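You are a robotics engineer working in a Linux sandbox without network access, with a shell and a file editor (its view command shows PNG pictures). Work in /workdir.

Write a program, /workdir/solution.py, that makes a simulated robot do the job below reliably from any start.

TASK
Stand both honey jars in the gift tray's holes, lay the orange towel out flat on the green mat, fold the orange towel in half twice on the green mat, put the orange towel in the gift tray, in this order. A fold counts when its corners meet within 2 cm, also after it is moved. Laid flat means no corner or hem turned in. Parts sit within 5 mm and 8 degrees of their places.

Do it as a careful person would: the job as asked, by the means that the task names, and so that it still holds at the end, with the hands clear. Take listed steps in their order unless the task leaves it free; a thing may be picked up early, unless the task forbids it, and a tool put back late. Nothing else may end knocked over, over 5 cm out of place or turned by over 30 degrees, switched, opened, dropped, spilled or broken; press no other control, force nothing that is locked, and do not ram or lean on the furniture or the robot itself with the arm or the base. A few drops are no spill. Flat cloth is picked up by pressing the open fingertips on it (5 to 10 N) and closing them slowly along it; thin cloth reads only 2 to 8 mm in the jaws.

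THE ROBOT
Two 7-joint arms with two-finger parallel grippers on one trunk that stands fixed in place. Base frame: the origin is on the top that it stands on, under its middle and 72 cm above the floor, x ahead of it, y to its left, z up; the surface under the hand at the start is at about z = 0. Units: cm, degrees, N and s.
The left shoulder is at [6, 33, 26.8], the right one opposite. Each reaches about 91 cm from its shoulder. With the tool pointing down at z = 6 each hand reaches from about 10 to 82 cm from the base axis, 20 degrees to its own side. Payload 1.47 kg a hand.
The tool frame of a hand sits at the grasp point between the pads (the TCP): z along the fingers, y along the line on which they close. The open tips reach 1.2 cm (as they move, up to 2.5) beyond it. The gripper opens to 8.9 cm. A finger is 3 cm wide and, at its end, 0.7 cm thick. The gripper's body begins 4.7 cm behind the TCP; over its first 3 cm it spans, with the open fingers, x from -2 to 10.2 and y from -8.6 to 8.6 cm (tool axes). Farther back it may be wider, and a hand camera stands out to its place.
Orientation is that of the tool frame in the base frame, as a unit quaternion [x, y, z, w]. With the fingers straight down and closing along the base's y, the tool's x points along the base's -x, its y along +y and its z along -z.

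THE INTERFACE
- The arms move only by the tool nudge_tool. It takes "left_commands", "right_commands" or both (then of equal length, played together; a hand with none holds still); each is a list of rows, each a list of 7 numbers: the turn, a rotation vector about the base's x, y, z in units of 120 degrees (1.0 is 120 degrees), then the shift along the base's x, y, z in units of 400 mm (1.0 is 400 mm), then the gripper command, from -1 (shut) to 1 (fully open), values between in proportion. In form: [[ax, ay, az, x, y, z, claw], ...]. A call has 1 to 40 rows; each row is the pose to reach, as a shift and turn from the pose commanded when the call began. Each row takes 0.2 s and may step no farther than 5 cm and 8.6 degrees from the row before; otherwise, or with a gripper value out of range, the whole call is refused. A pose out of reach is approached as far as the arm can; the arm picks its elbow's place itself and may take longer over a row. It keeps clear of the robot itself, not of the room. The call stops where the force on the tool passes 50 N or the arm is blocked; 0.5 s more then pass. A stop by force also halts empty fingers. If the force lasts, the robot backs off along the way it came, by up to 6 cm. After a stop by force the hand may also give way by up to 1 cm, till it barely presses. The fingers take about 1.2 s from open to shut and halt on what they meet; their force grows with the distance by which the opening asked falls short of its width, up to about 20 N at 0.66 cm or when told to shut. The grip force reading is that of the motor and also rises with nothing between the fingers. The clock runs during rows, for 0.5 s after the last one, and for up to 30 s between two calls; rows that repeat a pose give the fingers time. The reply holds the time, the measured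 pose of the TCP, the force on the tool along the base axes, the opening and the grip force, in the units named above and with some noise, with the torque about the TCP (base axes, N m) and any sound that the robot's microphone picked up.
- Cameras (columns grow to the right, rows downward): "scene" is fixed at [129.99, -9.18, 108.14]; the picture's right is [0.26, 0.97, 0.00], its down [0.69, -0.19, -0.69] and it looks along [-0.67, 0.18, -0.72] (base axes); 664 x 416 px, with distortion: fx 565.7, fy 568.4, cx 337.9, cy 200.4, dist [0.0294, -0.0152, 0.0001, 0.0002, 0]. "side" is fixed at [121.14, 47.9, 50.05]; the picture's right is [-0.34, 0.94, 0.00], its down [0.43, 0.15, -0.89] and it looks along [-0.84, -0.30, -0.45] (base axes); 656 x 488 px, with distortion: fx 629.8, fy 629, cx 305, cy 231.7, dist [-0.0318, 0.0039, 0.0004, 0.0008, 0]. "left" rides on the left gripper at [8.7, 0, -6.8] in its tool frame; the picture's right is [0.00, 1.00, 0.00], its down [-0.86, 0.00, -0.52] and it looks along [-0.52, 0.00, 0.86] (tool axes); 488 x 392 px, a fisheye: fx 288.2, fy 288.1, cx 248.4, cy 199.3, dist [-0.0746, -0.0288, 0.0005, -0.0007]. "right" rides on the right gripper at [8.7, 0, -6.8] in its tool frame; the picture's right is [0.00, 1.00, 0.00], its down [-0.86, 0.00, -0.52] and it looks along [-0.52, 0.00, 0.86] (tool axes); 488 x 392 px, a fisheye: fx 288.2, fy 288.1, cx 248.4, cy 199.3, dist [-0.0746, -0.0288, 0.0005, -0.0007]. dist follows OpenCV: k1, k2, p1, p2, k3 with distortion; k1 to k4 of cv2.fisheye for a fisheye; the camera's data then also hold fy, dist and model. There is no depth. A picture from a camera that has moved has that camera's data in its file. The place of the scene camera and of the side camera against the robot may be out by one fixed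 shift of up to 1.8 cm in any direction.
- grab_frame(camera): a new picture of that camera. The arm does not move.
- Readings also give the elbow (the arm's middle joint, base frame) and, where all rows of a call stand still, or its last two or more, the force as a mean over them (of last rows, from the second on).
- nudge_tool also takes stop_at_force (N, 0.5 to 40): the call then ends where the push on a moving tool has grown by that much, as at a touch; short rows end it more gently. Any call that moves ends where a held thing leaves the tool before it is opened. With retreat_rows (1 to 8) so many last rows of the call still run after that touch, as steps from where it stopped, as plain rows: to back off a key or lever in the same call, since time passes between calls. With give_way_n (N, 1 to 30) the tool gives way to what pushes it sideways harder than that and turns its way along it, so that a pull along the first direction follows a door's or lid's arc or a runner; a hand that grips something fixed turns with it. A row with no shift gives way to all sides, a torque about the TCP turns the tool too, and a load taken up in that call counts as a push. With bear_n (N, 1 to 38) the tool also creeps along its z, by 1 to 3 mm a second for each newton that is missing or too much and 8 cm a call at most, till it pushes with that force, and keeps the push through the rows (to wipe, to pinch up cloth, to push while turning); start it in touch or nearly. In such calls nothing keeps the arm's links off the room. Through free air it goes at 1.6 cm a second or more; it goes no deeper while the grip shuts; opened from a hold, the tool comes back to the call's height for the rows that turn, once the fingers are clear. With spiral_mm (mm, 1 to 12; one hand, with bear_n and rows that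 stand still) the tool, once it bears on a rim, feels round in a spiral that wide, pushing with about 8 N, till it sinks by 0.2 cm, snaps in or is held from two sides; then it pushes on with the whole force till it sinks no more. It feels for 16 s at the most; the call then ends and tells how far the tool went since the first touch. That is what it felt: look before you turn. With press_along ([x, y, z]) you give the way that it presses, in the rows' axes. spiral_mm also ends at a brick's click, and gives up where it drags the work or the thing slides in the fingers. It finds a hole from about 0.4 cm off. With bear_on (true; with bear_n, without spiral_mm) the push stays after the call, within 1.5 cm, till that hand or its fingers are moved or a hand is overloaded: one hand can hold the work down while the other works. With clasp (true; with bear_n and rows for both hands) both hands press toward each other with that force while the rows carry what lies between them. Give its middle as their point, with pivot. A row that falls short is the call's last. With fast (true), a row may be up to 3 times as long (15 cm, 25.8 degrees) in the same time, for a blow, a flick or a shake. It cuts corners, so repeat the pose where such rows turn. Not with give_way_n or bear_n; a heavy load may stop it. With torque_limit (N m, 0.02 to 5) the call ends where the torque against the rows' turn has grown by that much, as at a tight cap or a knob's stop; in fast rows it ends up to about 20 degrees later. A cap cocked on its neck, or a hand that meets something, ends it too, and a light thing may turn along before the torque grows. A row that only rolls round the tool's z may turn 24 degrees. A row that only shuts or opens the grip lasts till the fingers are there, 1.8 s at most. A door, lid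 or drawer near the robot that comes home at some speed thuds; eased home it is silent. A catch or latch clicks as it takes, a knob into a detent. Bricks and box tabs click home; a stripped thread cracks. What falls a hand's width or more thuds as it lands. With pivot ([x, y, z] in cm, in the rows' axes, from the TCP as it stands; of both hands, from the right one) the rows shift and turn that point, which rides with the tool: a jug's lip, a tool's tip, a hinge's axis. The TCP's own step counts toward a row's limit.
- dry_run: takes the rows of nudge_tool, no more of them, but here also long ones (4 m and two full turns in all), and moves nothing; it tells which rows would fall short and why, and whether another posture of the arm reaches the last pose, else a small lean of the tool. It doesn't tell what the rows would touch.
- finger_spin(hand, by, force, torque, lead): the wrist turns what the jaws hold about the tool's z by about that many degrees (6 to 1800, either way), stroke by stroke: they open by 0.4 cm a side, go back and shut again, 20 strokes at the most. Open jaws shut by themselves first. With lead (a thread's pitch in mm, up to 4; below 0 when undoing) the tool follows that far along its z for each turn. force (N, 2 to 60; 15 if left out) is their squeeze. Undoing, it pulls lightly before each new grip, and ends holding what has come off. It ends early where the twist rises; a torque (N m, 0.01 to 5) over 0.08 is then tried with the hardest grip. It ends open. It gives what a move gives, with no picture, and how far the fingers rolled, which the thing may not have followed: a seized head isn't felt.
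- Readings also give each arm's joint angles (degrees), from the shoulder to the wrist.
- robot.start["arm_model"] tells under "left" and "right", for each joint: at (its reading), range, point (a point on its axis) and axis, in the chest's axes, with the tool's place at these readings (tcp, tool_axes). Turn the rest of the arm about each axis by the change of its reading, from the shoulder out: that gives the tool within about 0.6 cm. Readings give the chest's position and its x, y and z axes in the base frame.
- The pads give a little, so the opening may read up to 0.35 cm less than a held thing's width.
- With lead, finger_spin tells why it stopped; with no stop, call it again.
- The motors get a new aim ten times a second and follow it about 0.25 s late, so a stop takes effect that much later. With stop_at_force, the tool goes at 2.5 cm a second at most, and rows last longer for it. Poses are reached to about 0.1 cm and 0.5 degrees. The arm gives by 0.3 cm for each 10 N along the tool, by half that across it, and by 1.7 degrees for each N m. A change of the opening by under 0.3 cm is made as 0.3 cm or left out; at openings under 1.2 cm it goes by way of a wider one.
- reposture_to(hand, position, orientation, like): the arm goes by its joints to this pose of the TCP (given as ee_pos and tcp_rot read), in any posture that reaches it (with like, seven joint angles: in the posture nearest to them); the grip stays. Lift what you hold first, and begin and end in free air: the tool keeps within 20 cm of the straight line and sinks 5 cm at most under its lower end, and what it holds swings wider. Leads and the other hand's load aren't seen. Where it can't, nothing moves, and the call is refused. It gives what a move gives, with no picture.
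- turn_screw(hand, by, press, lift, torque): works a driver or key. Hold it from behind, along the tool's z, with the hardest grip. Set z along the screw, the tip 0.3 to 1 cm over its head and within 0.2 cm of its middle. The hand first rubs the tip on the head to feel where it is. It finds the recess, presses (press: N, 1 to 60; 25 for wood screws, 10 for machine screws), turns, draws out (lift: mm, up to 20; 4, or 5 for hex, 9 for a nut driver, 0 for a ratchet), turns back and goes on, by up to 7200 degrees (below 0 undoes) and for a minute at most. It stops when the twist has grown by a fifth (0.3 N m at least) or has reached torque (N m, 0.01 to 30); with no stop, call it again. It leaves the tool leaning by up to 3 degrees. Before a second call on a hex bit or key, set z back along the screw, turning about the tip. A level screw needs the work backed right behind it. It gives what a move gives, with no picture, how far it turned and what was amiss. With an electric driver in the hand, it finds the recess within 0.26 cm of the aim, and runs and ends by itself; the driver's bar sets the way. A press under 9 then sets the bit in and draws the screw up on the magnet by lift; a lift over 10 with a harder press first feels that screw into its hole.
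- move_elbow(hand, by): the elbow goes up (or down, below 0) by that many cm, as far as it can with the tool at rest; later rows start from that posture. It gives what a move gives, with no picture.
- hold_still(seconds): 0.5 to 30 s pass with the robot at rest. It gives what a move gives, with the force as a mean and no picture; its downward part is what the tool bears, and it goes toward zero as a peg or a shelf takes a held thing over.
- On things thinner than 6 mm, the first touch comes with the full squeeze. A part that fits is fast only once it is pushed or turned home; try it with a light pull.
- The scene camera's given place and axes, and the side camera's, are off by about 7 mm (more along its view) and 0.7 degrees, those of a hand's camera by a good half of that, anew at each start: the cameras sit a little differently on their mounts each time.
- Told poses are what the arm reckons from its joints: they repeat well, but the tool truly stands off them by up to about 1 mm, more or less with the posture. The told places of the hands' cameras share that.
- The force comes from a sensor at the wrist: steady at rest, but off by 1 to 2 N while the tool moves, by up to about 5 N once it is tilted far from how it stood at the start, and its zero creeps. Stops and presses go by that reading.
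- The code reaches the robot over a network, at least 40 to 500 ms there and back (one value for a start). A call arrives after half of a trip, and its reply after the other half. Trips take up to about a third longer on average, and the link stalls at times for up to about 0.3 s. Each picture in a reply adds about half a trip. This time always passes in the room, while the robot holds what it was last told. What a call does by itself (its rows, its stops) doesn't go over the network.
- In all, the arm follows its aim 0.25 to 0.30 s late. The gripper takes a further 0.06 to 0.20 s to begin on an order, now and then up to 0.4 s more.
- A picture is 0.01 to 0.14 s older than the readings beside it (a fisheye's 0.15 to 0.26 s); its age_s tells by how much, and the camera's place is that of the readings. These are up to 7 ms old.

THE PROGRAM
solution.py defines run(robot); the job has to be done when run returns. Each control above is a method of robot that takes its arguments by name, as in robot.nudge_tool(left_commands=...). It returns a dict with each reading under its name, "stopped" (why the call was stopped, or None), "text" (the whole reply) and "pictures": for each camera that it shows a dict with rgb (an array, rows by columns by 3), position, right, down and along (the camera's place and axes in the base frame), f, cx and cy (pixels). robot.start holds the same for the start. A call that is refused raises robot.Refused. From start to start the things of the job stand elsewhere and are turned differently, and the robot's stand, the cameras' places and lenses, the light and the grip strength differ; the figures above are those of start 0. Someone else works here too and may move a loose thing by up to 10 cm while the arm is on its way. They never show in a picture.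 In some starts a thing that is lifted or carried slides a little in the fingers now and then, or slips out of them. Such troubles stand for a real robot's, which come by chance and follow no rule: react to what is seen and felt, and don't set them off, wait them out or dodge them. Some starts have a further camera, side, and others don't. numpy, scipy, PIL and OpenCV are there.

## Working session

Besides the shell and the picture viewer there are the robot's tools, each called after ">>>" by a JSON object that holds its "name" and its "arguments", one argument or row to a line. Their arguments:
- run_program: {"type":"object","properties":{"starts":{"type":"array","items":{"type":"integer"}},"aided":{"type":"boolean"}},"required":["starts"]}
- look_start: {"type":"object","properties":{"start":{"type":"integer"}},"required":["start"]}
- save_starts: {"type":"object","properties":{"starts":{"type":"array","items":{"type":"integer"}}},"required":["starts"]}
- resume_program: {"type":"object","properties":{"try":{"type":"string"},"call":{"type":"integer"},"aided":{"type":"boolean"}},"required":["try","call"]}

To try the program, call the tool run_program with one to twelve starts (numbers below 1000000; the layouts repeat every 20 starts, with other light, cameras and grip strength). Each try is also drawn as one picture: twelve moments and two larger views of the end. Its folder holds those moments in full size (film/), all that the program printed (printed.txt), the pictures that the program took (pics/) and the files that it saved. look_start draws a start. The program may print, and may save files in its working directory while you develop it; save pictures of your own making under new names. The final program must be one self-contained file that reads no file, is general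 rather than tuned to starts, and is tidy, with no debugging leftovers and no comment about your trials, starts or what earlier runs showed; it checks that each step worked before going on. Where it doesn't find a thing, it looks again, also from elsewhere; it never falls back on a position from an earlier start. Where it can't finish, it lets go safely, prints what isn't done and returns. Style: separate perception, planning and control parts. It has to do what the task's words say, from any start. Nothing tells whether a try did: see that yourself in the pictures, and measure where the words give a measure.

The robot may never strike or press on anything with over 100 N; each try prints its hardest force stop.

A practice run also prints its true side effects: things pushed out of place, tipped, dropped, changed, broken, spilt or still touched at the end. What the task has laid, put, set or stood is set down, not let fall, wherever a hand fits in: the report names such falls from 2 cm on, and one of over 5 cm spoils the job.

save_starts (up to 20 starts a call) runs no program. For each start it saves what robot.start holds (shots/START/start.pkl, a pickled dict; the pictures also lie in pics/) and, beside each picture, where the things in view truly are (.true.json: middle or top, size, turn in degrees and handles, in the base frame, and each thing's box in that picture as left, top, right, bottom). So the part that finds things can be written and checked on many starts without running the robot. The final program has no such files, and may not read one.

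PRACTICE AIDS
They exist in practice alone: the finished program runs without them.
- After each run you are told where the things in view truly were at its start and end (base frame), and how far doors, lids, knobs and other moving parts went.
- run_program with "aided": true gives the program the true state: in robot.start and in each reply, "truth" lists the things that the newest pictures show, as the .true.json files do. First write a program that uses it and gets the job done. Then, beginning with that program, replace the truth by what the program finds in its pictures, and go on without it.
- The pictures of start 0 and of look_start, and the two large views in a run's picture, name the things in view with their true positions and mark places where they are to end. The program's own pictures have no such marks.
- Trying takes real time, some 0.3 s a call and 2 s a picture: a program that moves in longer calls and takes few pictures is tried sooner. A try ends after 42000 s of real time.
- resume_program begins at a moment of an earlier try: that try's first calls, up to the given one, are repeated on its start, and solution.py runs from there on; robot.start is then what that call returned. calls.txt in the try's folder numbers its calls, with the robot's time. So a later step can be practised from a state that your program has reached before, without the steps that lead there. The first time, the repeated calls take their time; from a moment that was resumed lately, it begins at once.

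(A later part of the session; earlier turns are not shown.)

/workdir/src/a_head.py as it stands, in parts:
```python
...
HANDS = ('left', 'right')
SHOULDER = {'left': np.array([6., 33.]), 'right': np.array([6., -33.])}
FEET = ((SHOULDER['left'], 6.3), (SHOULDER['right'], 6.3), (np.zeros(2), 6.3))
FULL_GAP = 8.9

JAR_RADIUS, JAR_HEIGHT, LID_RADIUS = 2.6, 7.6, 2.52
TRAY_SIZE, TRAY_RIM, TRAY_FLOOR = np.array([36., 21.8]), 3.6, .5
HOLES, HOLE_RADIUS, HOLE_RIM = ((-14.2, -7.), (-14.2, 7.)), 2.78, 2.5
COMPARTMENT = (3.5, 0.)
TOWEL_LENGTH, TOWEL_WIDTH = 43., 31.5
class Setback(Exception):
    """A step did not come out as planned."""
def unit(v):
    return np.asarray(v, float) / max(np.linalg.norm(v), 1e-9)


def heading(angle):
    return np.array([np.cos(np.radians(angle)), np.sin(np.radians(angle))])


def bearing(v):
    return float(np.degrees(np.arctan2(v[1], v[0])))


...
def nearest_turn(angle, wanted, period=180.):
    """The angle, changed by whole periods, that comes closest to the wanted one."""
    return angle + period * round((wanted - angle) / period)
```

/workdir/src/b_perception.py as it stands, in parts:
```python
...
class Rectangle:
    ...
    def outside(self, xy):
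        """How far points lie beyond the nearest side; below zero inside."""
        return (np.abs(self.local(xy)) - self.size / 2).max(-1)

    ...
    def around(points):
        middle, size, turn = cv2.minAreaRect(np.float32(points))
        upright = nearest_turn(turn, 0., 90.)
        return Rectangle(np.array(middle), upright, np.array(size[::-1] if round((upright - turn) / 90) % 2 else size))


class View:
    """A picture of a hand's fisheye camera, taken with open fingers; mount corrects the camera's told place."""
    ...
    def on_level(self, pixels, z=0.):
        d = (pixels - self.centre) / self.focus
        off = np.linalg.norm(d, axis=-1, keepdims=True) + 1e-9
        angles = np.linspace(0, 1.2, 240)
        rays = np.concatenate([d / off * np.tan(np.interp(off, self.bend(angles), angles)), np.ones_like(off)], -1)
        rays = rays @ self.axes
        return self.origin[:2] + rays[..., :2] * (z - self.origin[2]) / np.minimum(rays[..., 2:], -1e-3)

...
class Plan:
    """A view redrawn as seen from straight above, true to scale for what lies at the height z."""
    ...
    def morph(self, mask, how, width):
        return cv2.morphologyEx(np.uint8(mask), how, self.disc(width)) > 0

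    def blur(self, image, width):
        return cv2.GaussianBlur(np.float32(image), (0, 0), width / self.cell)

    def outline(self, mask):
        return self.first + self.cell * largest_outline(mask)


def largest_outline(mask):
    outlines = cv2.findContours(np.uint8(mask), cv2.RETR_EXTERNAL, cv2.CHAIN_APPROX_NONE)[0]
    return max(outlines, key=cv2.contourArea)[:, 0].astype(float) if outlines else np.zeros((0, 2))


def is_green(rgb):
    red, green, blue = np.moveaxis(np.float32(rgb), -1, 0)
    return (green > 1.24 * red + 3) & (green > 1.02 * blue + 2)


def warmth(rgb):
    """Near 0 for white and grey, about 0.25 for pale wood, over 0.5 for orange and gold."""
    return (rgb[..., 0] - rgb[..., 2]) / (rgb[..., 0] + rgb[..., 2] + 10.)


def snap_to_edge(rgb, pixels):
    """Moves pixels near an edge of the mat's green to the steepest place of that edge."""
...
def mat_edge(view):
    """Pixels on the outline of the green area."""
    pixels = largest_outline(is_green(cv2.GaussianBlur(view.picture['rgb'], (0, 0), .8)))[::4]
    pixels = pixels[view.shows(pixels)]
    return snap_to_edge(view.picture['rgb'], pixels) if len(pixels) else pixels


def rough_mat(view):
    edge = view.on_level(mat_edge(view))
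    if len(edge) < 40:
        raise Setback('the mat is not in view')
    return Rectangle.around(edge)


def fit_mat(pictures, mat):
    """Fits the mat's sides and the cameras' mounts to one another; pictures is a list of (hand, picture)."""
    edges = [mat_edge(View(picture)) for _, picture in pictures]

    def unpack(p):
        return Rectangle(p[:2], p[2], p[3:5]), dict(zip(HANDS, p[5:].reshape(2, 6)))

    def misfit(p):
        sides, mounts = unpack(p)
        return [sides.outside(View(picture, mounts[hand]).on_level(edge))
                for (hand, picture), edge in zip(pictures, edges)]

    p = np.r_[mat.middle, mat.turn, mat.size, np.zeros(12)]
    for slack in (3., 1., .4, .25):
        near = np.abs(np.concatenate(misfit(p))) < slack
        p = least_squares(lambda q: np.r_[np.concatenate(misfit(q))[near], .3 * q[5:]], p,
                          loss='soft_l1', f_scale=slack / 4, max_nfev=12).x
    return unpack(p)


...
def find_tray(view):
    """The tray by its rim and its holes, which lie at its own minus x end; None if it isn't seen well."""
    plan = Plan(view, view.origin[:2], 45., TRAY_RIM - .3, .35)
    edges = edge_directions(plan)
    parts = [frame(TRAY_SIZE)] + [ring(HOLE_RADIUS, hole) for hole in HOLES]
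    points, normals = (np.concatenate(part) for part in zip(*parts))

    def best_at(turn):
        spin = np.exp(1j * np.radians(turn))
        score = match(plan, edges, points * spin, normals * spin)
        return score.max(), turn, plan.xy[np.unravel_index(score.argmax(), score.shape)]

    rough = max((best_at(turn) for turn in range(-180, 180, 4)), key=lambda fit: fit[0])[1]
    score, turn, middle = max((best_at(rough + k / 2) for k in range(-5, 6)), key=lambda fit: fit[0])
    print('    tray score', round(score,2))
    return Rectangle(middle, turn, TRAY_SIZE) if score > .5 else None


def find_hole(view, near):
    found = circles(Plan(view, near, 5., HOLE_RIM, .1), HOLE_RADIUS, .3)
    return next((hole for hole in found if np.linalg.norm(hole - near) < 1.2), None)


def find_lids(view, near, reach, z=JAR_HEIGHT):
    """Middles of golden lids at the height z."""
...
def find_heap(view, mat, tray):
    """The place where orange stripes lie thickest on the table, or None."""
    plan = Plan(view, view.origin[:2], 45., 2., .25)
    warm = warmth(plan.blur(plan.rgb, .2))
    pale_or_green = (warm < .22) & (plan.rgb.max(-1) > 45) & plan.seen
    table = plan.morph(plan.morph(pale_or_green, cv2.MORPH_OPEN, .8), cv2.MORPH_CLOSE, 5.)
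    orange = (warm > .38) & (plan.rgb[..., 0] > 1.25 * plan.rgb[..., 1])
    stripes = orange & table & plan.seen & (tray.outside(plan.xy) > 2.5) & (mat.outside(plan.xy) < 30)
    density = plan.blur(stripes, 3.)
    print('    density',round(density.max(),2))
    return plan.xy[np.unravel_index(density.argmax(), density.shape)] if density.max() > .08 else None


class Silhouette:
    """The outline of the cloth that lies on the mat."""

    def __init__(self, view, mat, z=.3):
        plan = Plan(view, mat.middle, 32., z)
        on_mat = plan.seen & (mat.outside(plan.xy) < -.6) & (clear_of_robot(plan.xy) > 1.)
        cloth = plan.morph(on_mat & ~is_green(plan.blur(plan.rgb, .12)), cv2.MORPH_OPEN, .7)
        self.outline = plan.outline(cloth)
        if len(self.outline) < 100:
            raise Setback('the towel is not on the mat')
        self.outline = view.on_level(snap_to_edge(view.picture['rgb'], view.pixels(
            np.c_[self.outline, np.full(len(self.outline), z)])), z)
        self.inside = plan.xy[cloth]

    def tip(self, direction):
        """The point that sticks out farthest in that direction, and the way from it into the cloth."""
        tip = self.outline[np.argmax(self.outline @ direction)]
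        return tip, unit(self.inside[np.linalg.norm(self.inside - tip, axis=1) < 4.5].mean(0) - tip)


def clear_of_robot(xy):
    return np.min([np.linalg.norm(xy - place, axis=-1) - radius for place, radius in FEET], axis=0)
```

```bash
cd /workdir && python3 - <<'EOF'
s=open('src/b_perception.py').read()
s=s.replace("""    print('    tray score', round(score,2))
    return Rectangle(middle, turn, TRAY_SIZE) if score > .5 else None
""","""    tray = Rectangle(middle, turn, TRAY_SIZE)
    wooden = np.mean(warmth(plan.rgb[plan.seen & (tray.outside(plan.xy) < 0)]) > .03) > .7
    return tray if score > .5 and wooden else None
""").replace("    print('    density',round(density.max(),2))\n","")
s=s[:s.index('class Silhouette')]+'''def clear_of_robot(xy):
    return np.min([np.linalg.norm(xy - foot, axis=-1) for foot in FEET], axis=0) - FOOT_RADIUS


class Silhouette:
    """The outline of the cloth on the mat; edge is the part of it that shows against the green."""

    def __init__(self, view, mat, z=.3):
        plan = Plan(view, mat.middle, 32., z)
        self.shown = lambda xy, margin: (mat.outside(xy) < -margin) & (clear_of_robot(xy) > margin)
        field = plan.seen & self.shown(plan.xy, .5)
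        green = is_green(plan.blur(plan.rgb, .12))
        cloth = plan.morph(field & ~green, cv2.MORPH_OPEN, .7)
        cells = largest_outline(cloth).astype(int)
        self.outline = plan.first + plan.cell * cells
        self.edge = self.outline[plan.morph(field, cv2.MORPH_ERODE, .5)[cells[:, 1], cells[:, 0]]]
        if len(self.edge) < 80:
            raise Setback('the towel is not on the mat')
        pixels = view.pixels(np.c_[self.edge, np.full(len(self.edge), z)])
        self.edge = view.on_level(snap_to_edge(view.picture['rgb'], pixels), z)
        self.inside = plan.xy[cloth]

    def tip(self, direction):
        """The point that sticks out farthest in that direction, and the way from it into the cloth."""
        tip = self.outline[np.argmax(self.outline @ direction)]
        return tip, unit(self.inside[np.linalg.norm(self.inside - tip, axis=1) < 4.5].mean(0) - tip)

    def rectangle(self, size):
        """The rectangle of about that size that fits the edge best."""
        rough = Rectangle.around(self.outline)

        def misfit(p):
            return np.r_[Rectangle(p[:2], p[2], p[3:]).outside(self.edge), .7 * (p[3:] - size)]

        p = least_squares(misfit, np.r_[rough.middle, rough.turn, rough.size], loss='soft_l1', f_scale=.2).x
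        return Rectangle(p[:2], p[2], p[3:])

    def flaw(self, sheet):
        """How far the cloth's edge and corners stray from the rectangle at most."""
        corners = sheet.corners()[self.shown(sheet.corners(), .9)]
        missing = [np.linalg.norm(self.outline - corner, axis=1).min() for corner in corners]
        return max([np.abs(sheet.outside(self.edge)).max(), *missing])
'''
open('src/b_perception.py','w').write(s)
s=open('src/a_head.py').read()
s=s.replace("FEET = ((SHOULDER['left'], 6.3), (SHOULDER['right'], 6.3), (np.zeros(2), 6.3))\n","FEET, FOOT_RADIUS = (*SHOULDER.values(), np.zeros(2)), 6.3\nCAMERA_IN_TOOL = (8.7, 0., -6.8)\n")
open('src/a_head.py','w').write(s)
EOF
cat > src/c_planning.py <<'EOF'


# ----------------------------------------------------------------- planning

def pose(xy, z, yaw=180., lean=(0., 0.), gap=0.):
    """A hand's pose. At yaw 180 its camera is on the far side; lean is where and how far the fingers point."""
    return np.array([xy[0], xy[1], z, yaw, lean[0], lean[1], gap], float)


def changed(old, xy=None, z=None, yaw=None, lean=None, gap=None, shift=(0., 0., 0.)):
    new = old.copy()
    for part, value in ((slice(0, 2), xy), (2, z), (3, yaw), (slice(4, 6), lean), (6, gap)):
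        if value is not None:
            new[part] = value
    new[:3] += shift
    return new


def raised(old, by):
    return changed(old, shift=(0., 0., by))


def orientation(p):
    lean = Rotation.from_rotvec([p[5], -p[4], 0], degrees=True)
    return lean * Rotation.from_euler('z', p[3], degrees=True) * Rotation.from_quat([0, 1, 0, 0])


def nearest_hand(xy):
    return min(HANDS, key=lambda hand: np.linalg.norm(xy - SHOULDER[hand]))


def easy_yaw(hand, xy):
    """The yaw at which the wrist is in the middle of its range."""
    return bearing(xy - SHOULDER[hand]) + 180.


def lean_to_reach(hand, xy):
    """Close to its shoulder a hand has to point its fingers toward it."""
    inward = SHOULDER[hand] - xy
    return unit(inward) * np.interp(np.linalg.norm(inward), [11., 14., 19.5], [36., 22., 0.])


def fingertips(hand, xy, height=0., yaw=180., gap=0., lean=(0., 0.)):
    """The pose that has the fingertips at that height over xy."""
    p = pose(xy, height, yaw, lean + lean_to_reach(hand, np.asarray(xy)), gap)
    length = np.interp(gap, [4., 5., 6., 7., 8., FULL_GAP], [2.5, 2.4, 2.25, 2., 1.65, 1.2])
    p[:3] -= orientation(p).apply([0, 0, length])
    return raised(p, 1.2 * np.sin(np.radians(np.linalg.norm(p[4:6]))))


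def watching(xy, height, yaw=180., pitch=13.):
    """The pose that has the camera at that height over xy; at a pitch of 31 it looks straight down."""
    p = pose(xy, height, yaw, -pitch * heading(yaw), FULL_GAP)
    p[:3] -= orientation(p).apply(CAMERA_IN_TOOL)
    return p


def parked(hand):
    return pose(SHOULDER[hand] * [1, 1.3] + [26, 0], 28., gap=FULL_GAP)


def way_round(hand, start, goal, height, parts=5):
    """Up to the height, in an arc round the shoulder, and down to the goal."""
    def polar(p):
        out = p[:2] - SHOULDER[hand]
        lean = complex(*p[4:6]) / complex(*heading(p[3]))
        return np.array([np.linalg.norm(out), bearing(out), max(p[2], height), p[3], lean.real, lean.imag])

    way = [changed(start, z=max(start[2], height))]
    for radius, azimuth, z, yaw, ahead, aside in np.linspace(polar(start), polar(goal), parts + 1)[1:]:
        lean = ahead * heading(yaw) + aside * heading(yaw + 90)
        way.append(pose(SHOULDER[hand] + radius * heading(azimuth), z, yaw, lean, goal[6]))
    return way + [goal]


def clearance(grip, jar):
    """The room between the gripper at that pose and a jar that stands at that place."""
    wall = [[*(jar + JAR_RADIUS * heading(angle)), z] for angle in range(0, 360, 20) for z in (4., 6., 8.1)]
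    wall = orientation(grip).inv().apply(wall - grip[:3])
    boxes = (([-1.5, -4.6, 0.], [1.5, 4.6, 2.5]), ([-1.5, -6., -2.], [1.5, 6., 0.]),
             ([-2., -8.6, -4.7], [2., 8.6, -2.]), ([-2., -8.6, -12.], [12., 8.6, -4.7]))
    return min(np.linalg.norm(wall - np.clip(wall, low, high), axis=1).min() for low, high in boxes)


def jar_grips(hand, jar, hole, others):
    """Pairs of poses, for taking the jar and for setting it in the hole, that keep it upright; the best first."""
    def choices(place, z, pitch):
        needed = lean_to_reach(hand, place)
        for off in range(-90, 91, 15):
            yaw = easy_yaw(hand, place) + off
            grip = pose(place, z, yaw, pitch * heading(yaw), JAR_GAP)
            room = min([clearance(grip, other) for other in others] + [2.])
            if room > .4 and grip[4:6] @ unit(needed) >= np.linalg.norm(needed) - 2:
                yield abs(off) / 30 - 2 * room, grip

    pairs = [(pitch / 5 + cost + more, take, put) for pitch in (0., 12., 20., 26., 32.)
             for cost, take in choices(jar, JAR_GRIP, pitch)
             for more, put in choices(hole, JAR_GRIP + TRAY_FLOOR, pitch)]
    return [pair[1:] for pair in sorted(pairs, key=lambda pair: pair[0])]


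def distance_to_way(way, xy):
    points = np.concatenate([np.linspace(a[:2], b[:2], 8) for a, b in zip(way, way[1:])])
    return np.linalg.norm(points - xy, axis=1).min()


def both_hands(middle, span, height, line=-90., yaw=180., lean=(0., 0.), gap=0.):
    """Poses for both hands, span apart; line is the bearing from the left fingertips to the right ones."""
    half = heading(line) * span / 2
    return {hand: fingertips(hand, middle + side * half, height, yaw, gap, lean) for hand, side in zip(HANDS, (-1, 1))}


def in_turn(*stations):
    """Joins poses for several hands into a way for each."""
    return {hand: [station[hand] for station in stations] for hand in stations[0]}


def laying_down(start, end, hanging, roll=0.):
    """Places, heights and leans that trail hanging cloth from start toward end, down a slope of 45 degrees."""
    length = np.linalg.norm(end - start)
    along = unit(end - start)
    for height in np.linspace(hanging + 2., .8, 9):
        done = min((hanging + 2. - height) / (hanging + 1.2) * max(length, hanging), length)
        yield start + along * done, height, -along * roll * (1 - (height - .8) / (hanging + 1.2)) ** 1.5


def spreading_place(mat):
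    """Where the towel is to lie flat: on the mat, as far from the robot's feet as that allows."""
    far = min(mat.middle[0] + mat.size[0] / 2 - 1., 56.5)
    near = max(far - TOWEL_WIDTH, SHOULDER['left'][0] + FOOT_RADIUS)
    side = mat.middle[1] - mat.size[1] / 2 + (1.8 if near > 18 else 0.)
    return Rectangle(np.array([near + TOWEL_WIDTH / 2, side + TOWEL_LENGTH / 2]), 0.,
                     np.array([TOWEL_WIDTH, TOWEL_LENGTH]))
EOF
cat > src/d_control.py <<'EOF'


# ------------------------------------------------------------------ control

class Arms:
    """Moves the two hands along straight lines between poses and keeps the newest readings."""

    def __init__(self, robot):
        self.robot = robot
        self.readings = dict(robot.start)
        self.aim = {}
        for hand in HANDS:
            self.aim[hand] = pose((0, 0), 0, gap=FULL_GAP)
            self.adopt_measured(hand)

    def at(self, hand):
        return np.array(self.readings[hand + '_ee_pos'], float)

    def turned(self, hand):
        return Rotation.from_quat(self.readings[hand + '_tcp_rot'])

    def tips(self, hand):
        return self.at(hand) + self.turned(hand).apply([0, 0, 2.5])

    def span(self):
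        return np.linalg.norm(self.tips('left') - self.tips('right'))

    def width(self, hand):
        return self.readings[hand + '_grip_width']

    def call(self, control, **arguments):
        try:
            reply = getattr(self.robot, control)(**arguments)
        except self.robot.Refused as refusal:
            raise Setback(f'{control} was refused: {refusal}')
        self.readings.update(reply)
        return reply

    def adopt_measured(self, hand):
        fingers = self.turned(hand).apply([0, 0, 1])
        lean = unit(fingers[:2]) * np.degrees(np.arccos(np.clip(-fingers[2], -1, 1)))
        upright = Rotation.from_rotvec([-lean[1], lean[0], 0], degrees=True) * self.turned(hand)
        yaw = nearest_turn(bearing(upright.apply([-1, 0, 0])), self.aim[hand][3], 360.)
        self.aim[hand] = pose(self.at(hand), self.at(hand)[2], yaw, lean, self.aim[hand][6])

    def commands(self, paths):
        rows = {}
        for hand, poses in paths.items():
            back = self.turned(hand).inv()
            rows[hand + '_commands'] = [
                [*((orientation(p) * back).as_rotvec(degrees=True) / 120).tolist(),
                 *((p[:3] - self.at(hand)) / 40).tolist(),
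                 float(np.clip(2 * p[6] / FULL_GAP - 1, -1, 1))] for p in poses]
        return rows

    def interpolate(self, ways, step, turn):
        """Cuts the ways, lists of poses of equal length for each hand, into rows that keep in step."""
        paths = {hand: [] for hand in ways}
        last = {hand: changed(self.aim[hand], xy=self.at(hand)[:2], z=self.at(hand)[2]) for hand in ways}
        for stops in zip(*ways.values()):
            stops = dict(zip(ways, stops))
            legs = [stops[hand] - last[hand] for hand in ways]
            count = int(np.ceil(max(max(np.linalg.norm(d[:3]) / step, (abs(d[3]) + np.linalg.norm(d[4:6])) / turn, 1)
                                    for d in legs)))
            for hand, d in zip(ways, legs):
                paths[hand] += [last[hand] + d * k / count for k in range(1, count + 1)]
            last = stops
        return paths

    def follow(self, ways, step=4.5, turn=7., **options):
        """Moves through the ways and returns why the move was stopped, or None."""
        paths = self.interpolate(ways, step, turn)
        count = len(next(iter(paths.values())))
        for first in range(0, count, 40):
            part = {hand: poses[first:first + 40] for hand, poses in paths.items()}
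            stopped = self.call('nudge_tool', **self.commands(part), **options)['stopped']
            for hand, poses in part.items():
                self.aim[hand] = poses[-1].copy()
            if stopped or 'bear_n' in options or any(self.is_off(hand) for hand in part):
                for hand in part:
                    self.adopt_measured(hand)
                return stopped or (None if 'bear_n' in options else 'fell short')
        return None

    def is_off(self, hand):
        twist = (orientation(self.aim[hand]) * self.turned(hand).inv()).magnitude()
        return np.linalg.norm(self.aim[hand][:3] - self.at(hand)) > 1.5 or np.degrees(twist) > 3

    def can_follow(self, ways):
        return 'fall short' not in self.robot.dry_run(**self.commands(self.interpolate(ways, 60., 60.)))['text']

    def reposture(self, hand, goal):
        """Goes to the pose with the elbow straight up and the wrist in the middle of its range."""
        azimuth = bearing(goal[:2] - SHOULDER[hand])
        like = [-azimuth, -15., 0., 110., 0., 75., goal[3] - azimuth - 180.]
        self.call('reposture_to', hand=hand, position=goal[:3].tolist(),
                  orientation=orientation(goal).as_quat().tolist(), like=like)
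        self.aim[hand] = changed(goal, gap=self.aim[hand][6])


class Hands(Arms):
    """What the hands can do with jars and cloth. A skill that doesn't work raises Setback."""

    def move(self, ways, **options):
        stopped = self.follow(ways, **options)
        if stopped:
            raise Setback(stopped)

    def travel(self, goals, height=16.):
        """Takes empty hands to their goals over everything that stands on the table."""
        for _ in range(3):
            stopped = self.follow({hand: way_round(hand, self.aim[hand], goal, height) + [goal]
                                   for hand, goal in goals.items()})
            if not stopped:
                return
        raise Setback(stopped)

    def picture(self, hand, goal, **others):
        self.travel({hand: goal, **others})
        return self.call('grab_frame', camera=hand)['pictures'][hand]

    def set_gap(self, hands, gap):
        self.follow({hand: [changed(self.aim[hand], gap=gap)] * 2 for hand in hands})

    def lower(self, hand, goal, force):
        """Goes to the goal unless the hand touches something first, and tells whether it did."""
        return self.follow({hand: [goal]}, step=.5, stop_at_force=force) is not None

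    def let_go(self, hands, gap=4.):
        self.set_gap(hands, gap)
        up = {hand: [raised(self.aim[hand], 6.)] for hand in hands}
        if self.follow(up):
            self.follow(up)

    def take_jar(self, hand, grip):
        self.move({hand: [changed(grip, z=JAR_HEIGHT + 4.)]})
        if self.lower(hand, grip, 5.):
            raise Setback('the fingers met something beside the jar')
        self.set_gap([hand], 0.)
        if abs(self.width(hand) - 2 * JAR_RADIUS) > .5:
            raise Setback('the jar is not in the fingers')

    def seat_jar(self, hand, seated):
        """Lowers the held jar into a hole, feeling for it if the jar lands on the rim."""
        self.lower(hand, raised(seated, -.6), 4.)
        for spiral in (5., 10.):
            if self.at(hand)[2] > seated[2] + 1.:
                self.follow({hand: [self.aim[hand]] * 3}, bear_n=8., spiral_mm=spiral, press_along=[0, 0, -1])
        if self.at(hand)[2] > seated[2] + 1.:
            raise Setback('the jar did not go into the hole')

    def pinch(self, grips, gathered=1.3, rise=0., least=.08):
        """Presses the open fingertips on the cloth, gathers a ridge between them and shuts on it."""
        self.travel({hand: raised(grip, 5.) for hand, grip in grips.items()}, 12.)
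        self.move({hand: [raised(grip, .45)] for hand, grip in grips.items()}, step=2.)
        self.gather(grips, gathered, rise, least)

    def gather(self, hands, gathered, rise=0., least=.08):
        self.follow({hand: [changed(self.aim[hand], gap=gap) for gap in np.linspace(self.aim[hand][6], gathered, 6)]
                     for hand in hands}, bear_n=5.)
        self.follow({hand: [changed(raised(self.aim[hand], rise), gap=0.)] * 2 for hand in hands})
        self.follow({hand: [raised(self.aim[hand], 2.), raised(self.aim[hand], 2.)] for hand in hands}, step=1.)
        self.check_held(hands, least)

    def check_held(self, hands, least=.08):
        if any(self.width(hand) < least for hand in hands):
            raise Setback('the towel is not in the fingers')

    def carry(self, ways, step=3.):
        self.move(ways, step=step)
        self.check_held(ways)

    def stretch(self, middle, height, widest):
        """Draws the hands apart till the cloth between them is taut, and returns their distance."""
        if not self.follow(in_turn(both_hands(middle, widest, height)), step=.5, stop_at_force=2.5):
            raise Setback('the towel did not come taut')
        self.check_held(HANDS)
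        return self.span() - .5
EOF
cat > src/e_job.py <<'EOF'


# ------------------------------------------------------------------ the job

class Job:
    def __init__(self, robot):
        self.hands = Hands(robot)
        self.mounts = {hand: np.zeros(6) for hand in HANDS}
        self.mat = self.tray = None

    # Looking

    def look(self, hand, goal, **others):
        return View(self.hands.picture(hand, goal, **others), self.mounts[hand])

    def search(self, what, lookouts, find):
        """Looks from one place after another till find makes the thing out."""
        for xy, height in lookouts:
            hand = nearest_hand(np.array(xy))
            other = HANDS[hand == 'left']
            found = find(self.look(hand, watching(xy, height), **{other: parked(other)}))
            if found is not None:
                return found
        raise Setback(f'{what} is nowhere to be seen')

    def survey(self):
        """Finds the mat, and by its straight sides how the hand cameras truly sit."""
        self.hands.reposture('right', pose((35, -30), 30))
        self.hands.reposture('left', pose((38, 22), 32))
        mat = self.search('the mat', [((40, 12), 46), ((40, -20), 46), ((40, 40), 46)], rough_mat)
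        over = np.array([max(mat.middle[0], 32.), mat.middle[1]])
        pictures = [('left', self.hands.picture('left', watching(over, height, yaw, 31.), right=parked('right')))
                    for height, yaw in ((44, 100), (46, 180), (38, 260))]
        mat = Rectangle.around(np.concatenate([mat_points(View(picture)) for _, picture in pictures]))
        pictures += [('right', self.hands.picture('right', watching(over - [0, 8], 42, yaw, 25.), left=parked('left')))
                     for yaw in (200, 265)]
        self.mat, self.mounts = fit_mat(pictures, mat)

    def beside_mat(self, x, y):
        return np.array([max(self.mat.middle[0] + x, 30.), self.mat.middle[1] + y])

    def locate_tray(self):
        lookouts = [(self.beside_mat(x, y), 44) for x, y in ((4, 37), (12, 30), (-4, 42), (4, -37))]
        self.tray = self.search('the tray', lookouts, find_tray)

    def loose_jars(self):
        def find(view):
            lids = find_lids(view, view.origin[:2], 32.)
            return [lid for lid in lids if self.tray.outside(lid) > 0 and clear_of_robot(lid) > 0] or None

        lookouts = [(self.beside_mat(x, y), 40) for x, y in ((2, 14), (12, 5), (-8, 5), (0, -15), (0, 40))]
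        return self.search('a jar', lookouts, find)

    def silhouette(self, xy, height=46., hand='left', **others):
        return Silhouette(self.look(hand, watching(xy, height), **others), self.mat)

    # The jars

    def stand_jars(self):
        self.locate_tray()
        hand = nearest_hand(self.tray.middle)
        holes = sorted(HOLES, key=lambda hole: np.linalg.norm(self.tray.place(*hole) - SHOULDER[hand]))
        if np.linalg.norm(lean_to_reach(hand, self.tray.place(*holes[0]))) < 5:
            holes.reverse()
        for count, hole in enumerate(holes):
            self.fill_hole(hand, hole, holes[:count])

    def fill_hole(self, hand, hole, filled):
        for _ in range(6):
            place = self.tray.place(*hole)
            view = self.look(hand, fingertips(hand, place, 17., easy_yaw(hand, place), FULL_GAP))
            if any(np.linalg.norm(lid - place) < 1. for lid in find_lids(view, place, 5., JAR_HEIGHT + TRAY_FLOOR)):
                return
            try:
                place = find_hole(view, place)
                if place is None:
                    raise Setback('the hole is not where it was')
                self.move_jar(hand, place, [self.tray.place(*other) for other in filled])
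            except Setback as setback:
                self.recover(setback)
                self.locate_tray()
        raise Setback('a jar does not stand in its hole')

    def move_jar(self, hand, hole, seated):
        jars = sorted(self.loose_jars(), key=lambda jar: np.linalg.norm(jar - hole))
        others = jars[1:] + seated
        for take, put in jar_grips(hand, jars[0], hole, others)[:12]:
            if self.hands.can_follow({hand: way_round(hand, self.hands.aim[hand], take, 16.)
                                      + way_round(hand, take, put, 16.)}):
                break
        else:
            raise Setback('the jar is out of reach')
        view = self.look(hand, changed(take, z=19., gap=FULL_GAP))
        lids = [lid for lid in find_lids(view, jars[0], 6.) if np.linalg.norm(lid - jars[0]) < 2.]
        if not lids:
            raise Setback('the jar is not where it was')
        take = changed(take, xy=lids[0])
        self.hands.take_jar(hand, take)
        take, put = changed(take, gap=0.), changed(put, gap=0.)
        way = way_round(hand, take, raised(put, 4.), JAR_GRIP + TRAY_RIM + 1.5)
        if any(distance_to_way(way, other) < 8.2 for other in others):
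            way = way_round(hand, take, raised(put, 4.), JAR_GRIP + JAR_HEIGHT + 2.)
        self.hands.carry({hand: way})
        try:
            self.hands.seat_jar(hand, put)
        except Setback:
            self.hands.carry({hand: way_round(hand, self.hands.aim[hand], raised(take, 2.), way[0][2])})
            raise
        self.hands.let_go([hand], JAR_GAP - .3)

    # Spreading the towel

    def pinch_tip(self, hand, tip, inward):
        at = tip + 2.5 * inward
        yaw = nearest_turn(bearing(inward) + 90, (easy_yaw(hand, at) + 180) / 2)
        self.hands.pinch({hand: fingertips(hand, at, 0., yaw, 4.5)})

    def trail_out(self):
        """Takes the heap anywhere and trails it over the mat, so that a corner comes to lie alone."""
        lookouts = [(self.beside_mat(x, y), 44) for x, y in ((5, -22), (5, 5), (15, -35), (-5, -40))]
        heap = self.search('the towel', lookouts, lambda view: find_heap(view, self.mat, self.tray))
        grip = fingertips('right', heap, .3, 180., 7.)
        self.hands.travel({'left': parked('left'), 'right': raised(grip, 7.)})
        self.hands.lower('right', grip, 4.)
        self.hands.gather(['right'], 2.)
        x, y = np.clip(self.mat.middle[0], 33., 40.), self.mat.middle[1]
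        top = pose((x, min(y + 2, 12.)), 45.)
        self.hands.carry({'right': [raised(self.hands.aim['right'], 15.), top, top, top, pose((x, y - 38), 4.)]})
        self.hands.let_go(['right'], 6.)
        return self.silhouette((x, y - 8), right=parked('right')).tip(heading(90))

    def take_long_hem(self):
        """From any heap to both hands holding the ends of a long hem; returns their distance."""
        hands, y = self.hands, self.mat.middle[1]
        self.pinch_tip('left', *self.trail_out())
        top = pose((35, 10), 56.)
        hands.carry({'left': [raised(hands.aim['left'], 8.), top, top, top, top, pose((35, 33), 29.)]})
        self.pinch_tip('right', *self.silhouette((36, 4), 32., 'right').tip(heading(-90)))

        peaks = min(self.mat.middle[0] + self.mat.size[0] / 2 - 4., 50.)
        start = np.array([peaks + 1., y - 5.])
        hands.carry(in_turn(both_hands(start, 34., 30.)))
        span = hands.stretch(start, 30., 55.)
        if span < TOWEL_LENGTH:
            raise Setback('the hands do not hold opposite corners')
        self.lay(start, np.array([25., y - 5.]), span, 24.)
        hands.let_go(['right'])
        self.pinch_tip('right', *self.silhouette((peaks - 4., y - 12.), 34., 'right').tip(heading(-25)))

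        start = np.array([28., y - 3.])
        hands.carry(in_turn(both_hands(start, 26., 34.)))
        span = hands.stretch(start, 34., 45.)
        if span < TOWEL_WIDTH + 2:
            raise Setback('the hands do not hold a long hem')
        return span

    def lay(self, start, end, span, hanging, line=-90., yaw=180., roll=0.):
        stations = [both_hands(xy, span, height, line, yaw, lean)
                    for xy, height, lean in laying_down(start, end, hanging, roll)]
        self.hands.carry(in_turn(stations[0], stations[0]))
        self.hands.carry(in_turn(*stations[1:]), step=2.5)

    def take_hem(self, cloth, side):
        """Pinches both corners of the hem on that side, -1 for the near one, and returns their distance."""
        left, right = (cloth.tip(unit([side, y]))[0] for y in (1, -1))
        if not TOWEL_LENGTH - 5 < np.linalg.norm(left - right) < TOWEL_LENGTH + 2:
            raise Setback('no long hem lies clear')
        line = bearing(right - left)
        middle = (left + right) / 2 - side * .8 * heading(line + 90)
        self.hands.pinch(both_hands(middle, np.linalg.norm(left - right) - 4.4, 0., line, line + 270., gap=3.8))
        return self.hands.span()

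    def spread(self):
        """Lays the towel flat and returns its rectangle."""
        place, hands = spreading_place(self.mat), self.hands
        y = place.middle[1]
        near = max(place.middle[0] - TOWEL_WIDTH / 2, 19.)
        farthest = min(self.mat.middle[0] + self.mat.size[0] / 2 - 1., 57.)
        span = self.take_long_hem()
        for _ in range(3):
            self.lay(np.array([26., y]), np.array([farthest, y]), span, TOWEL_WIDTH)
            hands.let_go(HANDS)
            span = self.take_hem(self.silhouette((38., y), right=parked('right')), -1)
            hands.carry(in_turn(both_hands(np.array([34., y]), span, 18.)))
            self.lay(np.array([near + TOWEL_WIDTH + 2., y]), np.array([near + .8, y]), span, TOWEL_WIDTH)
            hands.let_go(HANDS)
            cloth = self.silhouette(place.middle + [2, 0], right=parked('right'))
            sheet = cloth.rectangle(place.size)
            if np.linalg.norm(sheet.middle - place.middle) > 2. and self.mat.outside(sheet.corners()).max() > 1.2:
                self.slide(sheet, place)
                cloth = self.silhouette(place.middle + [2, 0], right=parked('right'))
                sheet = cloth.rectangle(place.size)
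            if cloth.flaw(sheet) < 1.5 and np.abs(sheet.size - place.size).max() < 1.2:
                return sheet
            span = self.take_hem(cloth, 1)
            hands.carry(in_turn(both_hands(np.array([36., y]), span, 18.)))
        raise Setback('the towel does not lie flat')

    def slide(self, sheet, place):
        """Presses shut fingers on the flat towel and slides it to its place."""
        spots = {'left': (-TOWEL_WIDTH / 2 + 3., 10.), 'right': (-TOWEL_WIDTH / 2 + 3., -16.)}
        self.hands.travel({hand: fingertips(hand, sheet.place(*spot), 4.) for hand, spot in spots.items()}, 10.)
        self.hands.move({hand: [fingertips(hand, sheet.place(*spot), .5)] for hand, spot in spots.items()}, step=2.)
        self.hands.follow({hand: [self.hands.aim[hand], fingertips(hand, place.place(*spot), .3)]
                           for hand, spot in spots.items()}, step=.6, bear_n=4.)
        self.hands.move({hand: [raised(self.hands.aim[hand], 6.)] for hand in HANDS})

    # Folding and packing

    def fold_once(self, sheet):
        """Lifts the towel by the ends of its middle line, turns it a quarter and lays it down doubled."""
        hands, span = self.hands, sheet.size[0] - 2.4
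        hands.pinch(both_hands(sheet.middle, span, 0., sheet.turn, 180. + sheet.turn, gap=4.))
        crease = np.array([min(self.mat.middle[0] + self.mat.size[0] / 2 - 1.3, 50.), self.mat.middle[1] - 8.])
        start, hanging = crease - [TOWEL_LENGTH / 2 + 1., 0.], TOWEL_LENGTH / 2
        hands.carry(in_turn(*[both_hands(sheet.middle + (start - sheet.middle) * part, span, hanging + 2.,
                                         sheet.turn * (1 - part) - 90. * part, 180. + sheet.turn * (1 - part) - 90. * part)
                              for part in np.linspace(0, 1, 7)]))
        self.lay(start, crease, span, hanging, -90., 90., 30.)
        hands.let_go(HANDS, 3.)
        cloth = self.silhouette(crease - [9., 0.], 36., right=parked('right'))
        return cloth.rectangle(np.array([TOWEL_LENGTH / 2, TOWEL_WIDTH]))

    def fold_again(self, sheet):
        hands, span = self.hands, sheet.size[0] - 2.6
        hands.pinch(both_hands(sheet.middle, span, 0., sheet.turn, 180. + sheet.turn, gap=7.8), 2., .4, .3)
        hands.carry(in_turn(both_hands(sheet.middle, span, TOWEL_WIDTH / 2 + 2., sheet.turn, 180. + sheet.turn)))
        crease = sheet.middle + [0., 8.]
        self.lay(crease - [0., TOWEL_WIDTH / 2 + 2.], crease, span, TOWEL_WIDTH / 2, 0., 180., 30.)
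        hands.let_go(HANDS, 3.)
        cloth = self.silhouette(sheet.middle + [2., 0.], 30., right=parked('right'))
        return cloth.rectangle(np.array([TOWEL_LENGTH / 2, TOWEL_WIDTH / 2]))

    def pack(self, packet):
        """Takes the folded towel by the middle of its spine and lays it in the tray."""
        hands, hanging = self.hands, TOWEL_WIDTH / 2
        self.locate_tray()
        hands.pinch({'left': fingertips('left', packet.place(0., packet.size[1] / 2 - 1.5), 0., 180. + packet.turn, 6.)},
                    2.5, .3, .3)
        yaw = nearest_turn(self.tray.turn, 180.)
        middle, along = self.tray.place(*COMPARTMENT), heading(yaw - 90.)
        way = [fingertips('left', xy, height + TRAY_FLOOR + .5, yaw, 0., lean) for xy, height, lean
               in laying_down(middle - along * (hanging / 2 + .5), middle + along * (hanging / 2 - 1.), hanging, 15.)]
        hands.carry({'left': way_round('left', hands.aim['left'], way[0], hanging + TRAY_RIM + 5.)}, step=2.5)
        hands.carry({'left': way}, step=2.)
        hands.let_go(['left'], 3.5)
        self.look('left', watching(middle, 30.))

    def recover(self, setback):
        """Sets down what the hands hold and opens them."""
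        hands = self.hands
        holding = [hand for hand in HANDS if hands.aim[hand][6] < 1. and hands.width(hand) > .05]
        if holding:
            hands.follow({hand: [fingertips(hand, hands.at(hand)[:2], 1., hands.aim[hand][3])
                                 if hands.width(hand) < 3 else changed(hands.aim[hand], z=2.)] for hand in holding},
                         step=1., stop_at_force=4.)
        for hand in HANDS:
            hands.let_go([hand], max(hands.width(hand) + 1.5, 4.) if hands.width(hand) < 7 else FULL_GAP)


def run(robot):
    job = Job(robot)
    job.survey()
    job.stand_jars()
    for _ in range(3):
        try:
            job.pack(job.fold_again(job.fold_once(job.spread())))
            break
        except Setback as setback:
            job.recover(setback)
    job.hands.travel({hand: parked(hand) for hand in HANDS})
EOF
python3 - <<'EOF'
s=open('/workdir/src/b_perception.py').read()
old=s[s.index('def rough_mat'):s.index('def fit_mat')]
s=s.replace(old,'''def mat_points(view):
    return view.on_level(mat_edge(view))


def rough_mat(view):
    points = mat_points(view)
    return Rectangle.around(points) if len(points) > 60 else None


''')
open('/workdir/src/b_perception.py','w').write(s)
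s=open('/workdir/src/a_head.py').read()
s=s.replace("JAR_RADIUS, JAR_HEIGHT, LID_RADIUS = 2.6, 7.6, 2.52\n","JAR_RADIUS, JAR_HEIGHT, LID_RADIUS = 2.6, 7.6, 2.52\nJAR_GRIP, JAR_GAP = 6.3, 7.\n")
open('/workdir/src/a_head.py','w').write(s)
EOF
cat > dev/trace.py <<'EOF'


# ---- development tracing
import functools, os, time, traceback
LOG=open('log.txt','w'); DEPTH=[0]; CUR={}
np.set_printoptions(precision=1,suppress=True,linewidth=250)
def log(*a): print('%6.1f'%CUR['A'].readings['time'],' '*DEPTH[0],*a,file=LOG,flush=True)
def things():
    T=CUR['A'].readings.get('truth') or []
    return T['things'] if isinstance(T,dict) else T
def tw():
    t=[t for t in things() if 'towel' in t['name']]
    return t[0] if t else None
def tws():
    t=tw()
    if not t: return ''
    c=np.array(t['own_corners']); d=lambda i,j:round(float(np.linalg.norm(c[i]-c[j])),1)
    return 'C%s o%.2f top%.1f d%s'%(str(c.tolist()).replace(' ',''),t['lies_open'],t['top_z'],str([d(0,1),d(1,2),d(2,3),d(3,0),d(0,2),d(1,3)]).replace(' ',''))
def hs():
    L=CUR['A'].readings
    return ' '.join('%s%s w%.2f'%(h[0],str(np.round(L[h+'_ee_pos'],1).tolist()).replace(' ',''),L[h+'_grip_width']) for h in HANDS)
def fmt(r):
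    if isinstance(r,Rectangle): return 'R(%s %.1f %s)'%(r.middle,r.turn,r.size)
    if isinstance(r,(float,np.floating)): return '%.2f'%r
    if isinstance(r,(tuple,list)): return ' '.join(fmt(x) for x in r)
    if isinstance(r,np.ndarray): return str(r)
    return '' if r is None or not isinstance(r,(str,int,bool)) else str(r)
def trace(cls,name,state=True):
    f=getattr(cls,name)
    @functools.wraps(f)
    def g(*a,**k):
        DEPTH[0]+=1
        try: r=f(*a,**k)
        except Setback as e:
            DEPTH[0]-=1
            if not getattr(e,'told',0): log('!!',name,str(e)[:200],hs(),tws()); e.told=1
            raise
        DEPTH[0]-=1
        log(name,fmt(r),*((hs(),tws()) if state else ()))
        return r
    setattr(cls,name,g)
_init=Arms.__init__
def init(s,robot): CUR['A']=s; CUR['n']=0; _init(s,robot)
Arms.__init__=init
_follow=Arms.follow
def follow(s,ways,*a,**k):
    r=_follow(s,ways,*a,**k)
    if r and 'stop_at_force' not in k: log('   stop:',r[:110],hs(),'goal',*[w[-1] for w in ways.values()],*[np.round(s.readings[h+'_joint angles']).astype(int) for h in ways])
    return r
Arms.follow=follow
for n in ('gather','stretch','let_go','take_jar','seat_jar'): trace(Hands,n)
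for n in ('tip','rectangle','flaw'): trace(Silhouette,n,False)
for n in ('survey','locate_tray','loose_jars','fill_hole','move_jar','take_long_hem','trail_out','take_hem'): trace(Job,n,False)
for n in ('spread','slide','fold_once','fold_again','pack','recover'): trace(Job,n)
_run=run
def run(robot):
    try: _run(robot)
    except Exception: traceback.print_exc(file=LOG); LOG.flush(); raise
    log('END',hs(),tws(),'cpu',round(time.process_time()))
EOF
cat > dev/build.sh <<'EOF'
#!/bin/bash
# usage: build.sh [dev files...]
cd /workdir; cat src/[a-e]_*.py "$@" > solution.py; python3 -m pyflakes solution.py 2>/dev/null; python3 -c "import solution"
EOF
chmod +x dev/build.sh; dev/build.sh dev/trace.py; rm -f log.txt
```

```text
(no output)
```

>>> {"name": "run_program", "arguments": {
  "starts": [0,7,9,1],
  "aided": true
}}

```text
start 0: the program ran to its end; ended at 369 s after 132 calls; force stops 0; side effects: none; picture: runs/029_start0/film.png
truly, at the start (base frame, cm): little honey jar middle [42.1, 20.3, 3.8], turned 66.0 degrees; little honey jar middle [42.7, 30.6, 3.8], turned 115.0 degrees; orange towel middle [49.5, -22.0, 2.1], its own corners [[38.7, -31.2, 0.6], [40.2, -22.8, 0.1], [61.4, -16.7, 0.7], [45.2, -26.2, 5.6]], 20% lying open; green mat top [40.0, 10.5, 0.0], turned 90.0 degrees; gift tray top [47.5, 48.0, 0.5], turned 90.0 degrees; gift tray middle [44.0, 48.0, 1.8], turned 90.0 degrees
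truly, at the end (base frame, cm): little honey jar middle [30.0, 41.0, 4.3], turned 103.0 degrees; little honey jar middle [29.9, 55.0, 4.3], turned -153.0 degrees; orange towel middle [50.2, 3.4, 1.3], its own corners [[56.6, 5.6, 0.1], [48.7, 22.1, 0.1], [55.7, -12.6, 0.6], [50.8, -13.2, 0.4]], 27% lying open; green mat top [40.0, 10.5, 0.0], turned 90.0 degrees; gift tray top [47.5, 48.0, 0.5], turned 90.0 degrees; gift tray middle [44.0, 48.0, 1.8], turned 90.0 degrees

start 7: the program ran to its end; ended at 470 s after 185 calls; force stops 0; side effects: none; picture: runs/029_start7/film.png
truly, at the start (base frame, cm): little honey jar middle [20.7, 20.6, 3.8], turned 114.0 degrees; little honey jar middle [23.7, 31.7, 3.8], turned 69.0 degrees; orange towel middle [29.5, -17.0, 2.1], its own corners [[18.7, -26.2, 0.6], [20.3, -17.8, 0.1], [41.4, -11.7, 0.7], [25.2, -21.2, 5.6]], 20% lying open; green mat top [20.0, 15.5, 0.0], turned 90.0 degrees; gift tray top [27.5, 53.0, 0.5], turned 90.0 degrees; gift tray middle [24.0, 53.0, 1.8], turned 90.0 degrees
truly, at the end (base frame, cm): little honey jar middle [9.8, 60.0, 4.3], turned -125.0 degrees; little honey jar middle [9.8, 45.8, 4.3], turned 146.0 degrees; orange towel middle [40.5, 9.2, -0.4], its own corners [[30.6, 19.7, 0.3], [38.0, 31.8, 0.1], [46.4, -2.0, -15.3], [43.0, -10.8, 0.1]], 36% lying open; green mat top [20.0, 15.5, 0.0], turned 90.0 degrees; gift tray top [27.5, 53.0, 0.5], turned 90.0 degrees; gift tray middle [24.0, 53.0, 1.8], turned 90.0 degrees

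start 9: the program ran to its end; ended at 295 s after 118 calls; force stops 0; side effects: none; picture: runs/029_start9/film.png
truly, at the start (base frame, cm): little honey jar middle [31.9, 21.9, 3.8], turned 71.0 degrees; little honey jar middle [35.3, 31.6, 3.8], turned 54.0 degrees; orange towel middle [39.5, -17.0, 2.1], its own corners [[28.7, -26.2, 0.6], [30.3, -17.8, 0.1], [51.4, -11.7, 0.7], [35.2, -21.2, 5.6]], 20% lying open; green mat top [30.0, 15.5, 0.0], turned 90.0 degrees; gift tray top [37.5, 53.0, 0.5], turned 90.0 degrees; gift tray middle [34.0, 53.0, 1.8], turned 90.0 degrees
truly, at the end (base frame, cm): little honey jar middle [20.0, 45.8, 4.3], turned 122.0 degrees; little honey jar middle [20.0, 59.9, 4.3], turned 89.0 degrees; orange towel middle [35.0, -18.1, 1.8], its own corners [[35.5, -6.4, 0.3], [37.7, -8.9, 0.3], [31.0, -12.6, 1.5], [31.6, -8.8, 0.1]], 18% lying open; green mat top [30.0, 15.5, 0.0], turned 90.0 degrees; gift tray top [37.5, 53.0, 0.5], turned 90.0 degrees; gift tray middle [34.0, 53.0, 1.8], turned 90.0 degrees

start 1: the program ran to its end; ended at 371 s after 146 calls; force stops 0; side effects: none; picture: runs/029_start1/film.png
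truly, at the start (base frame, cm): little honey jar middle [32.7, 19.0, 3.8], turned 65.0 degrees; little honey jar middle [39.1, 28.3, 3.8], turned 114.0 degrees; orange towel middle [44.5, -22.0, 2.1], its own corners [[33.7, -31.2, 0.6], [35.2, -22.8, 0.1], [56.4, -16.7, 0.7], [40.2, -26.2, 5.6]], 20% lying open; green mat top [35.0, 10.5, 0.0], turned 90.0 degrees; gift tray top [42.5, 48.0, 0.5], turned 90.0 degrees; gift tray middle [39.0, 48.0, 1.8], turned 90.0 degrees
truly, at the end (base frame, cm): little honey jar middle [24.7, 40.9, 4.3], turned 114.0 degrees; little honey jar middle [25.0, 54.9, 4.3], turned 156.0 degrees; orange towel middle [50.2, 1.4, 1.1], its own corners [[44.5, -13.2, 0.4], [53.6, -8.6, 0.6], [51.7, 23.1, 0.1], [47.9, 11.2, 0.3]], 38% lying open; green mat top [35.0, 10.5, 0.0], turned 90.0 degrees; gift tray top [42.5, 48.0, 0.5], turned 90.0 degrees; gift tray middle [39.0, 48.0, 1.8], turned 90.0 degrees
```

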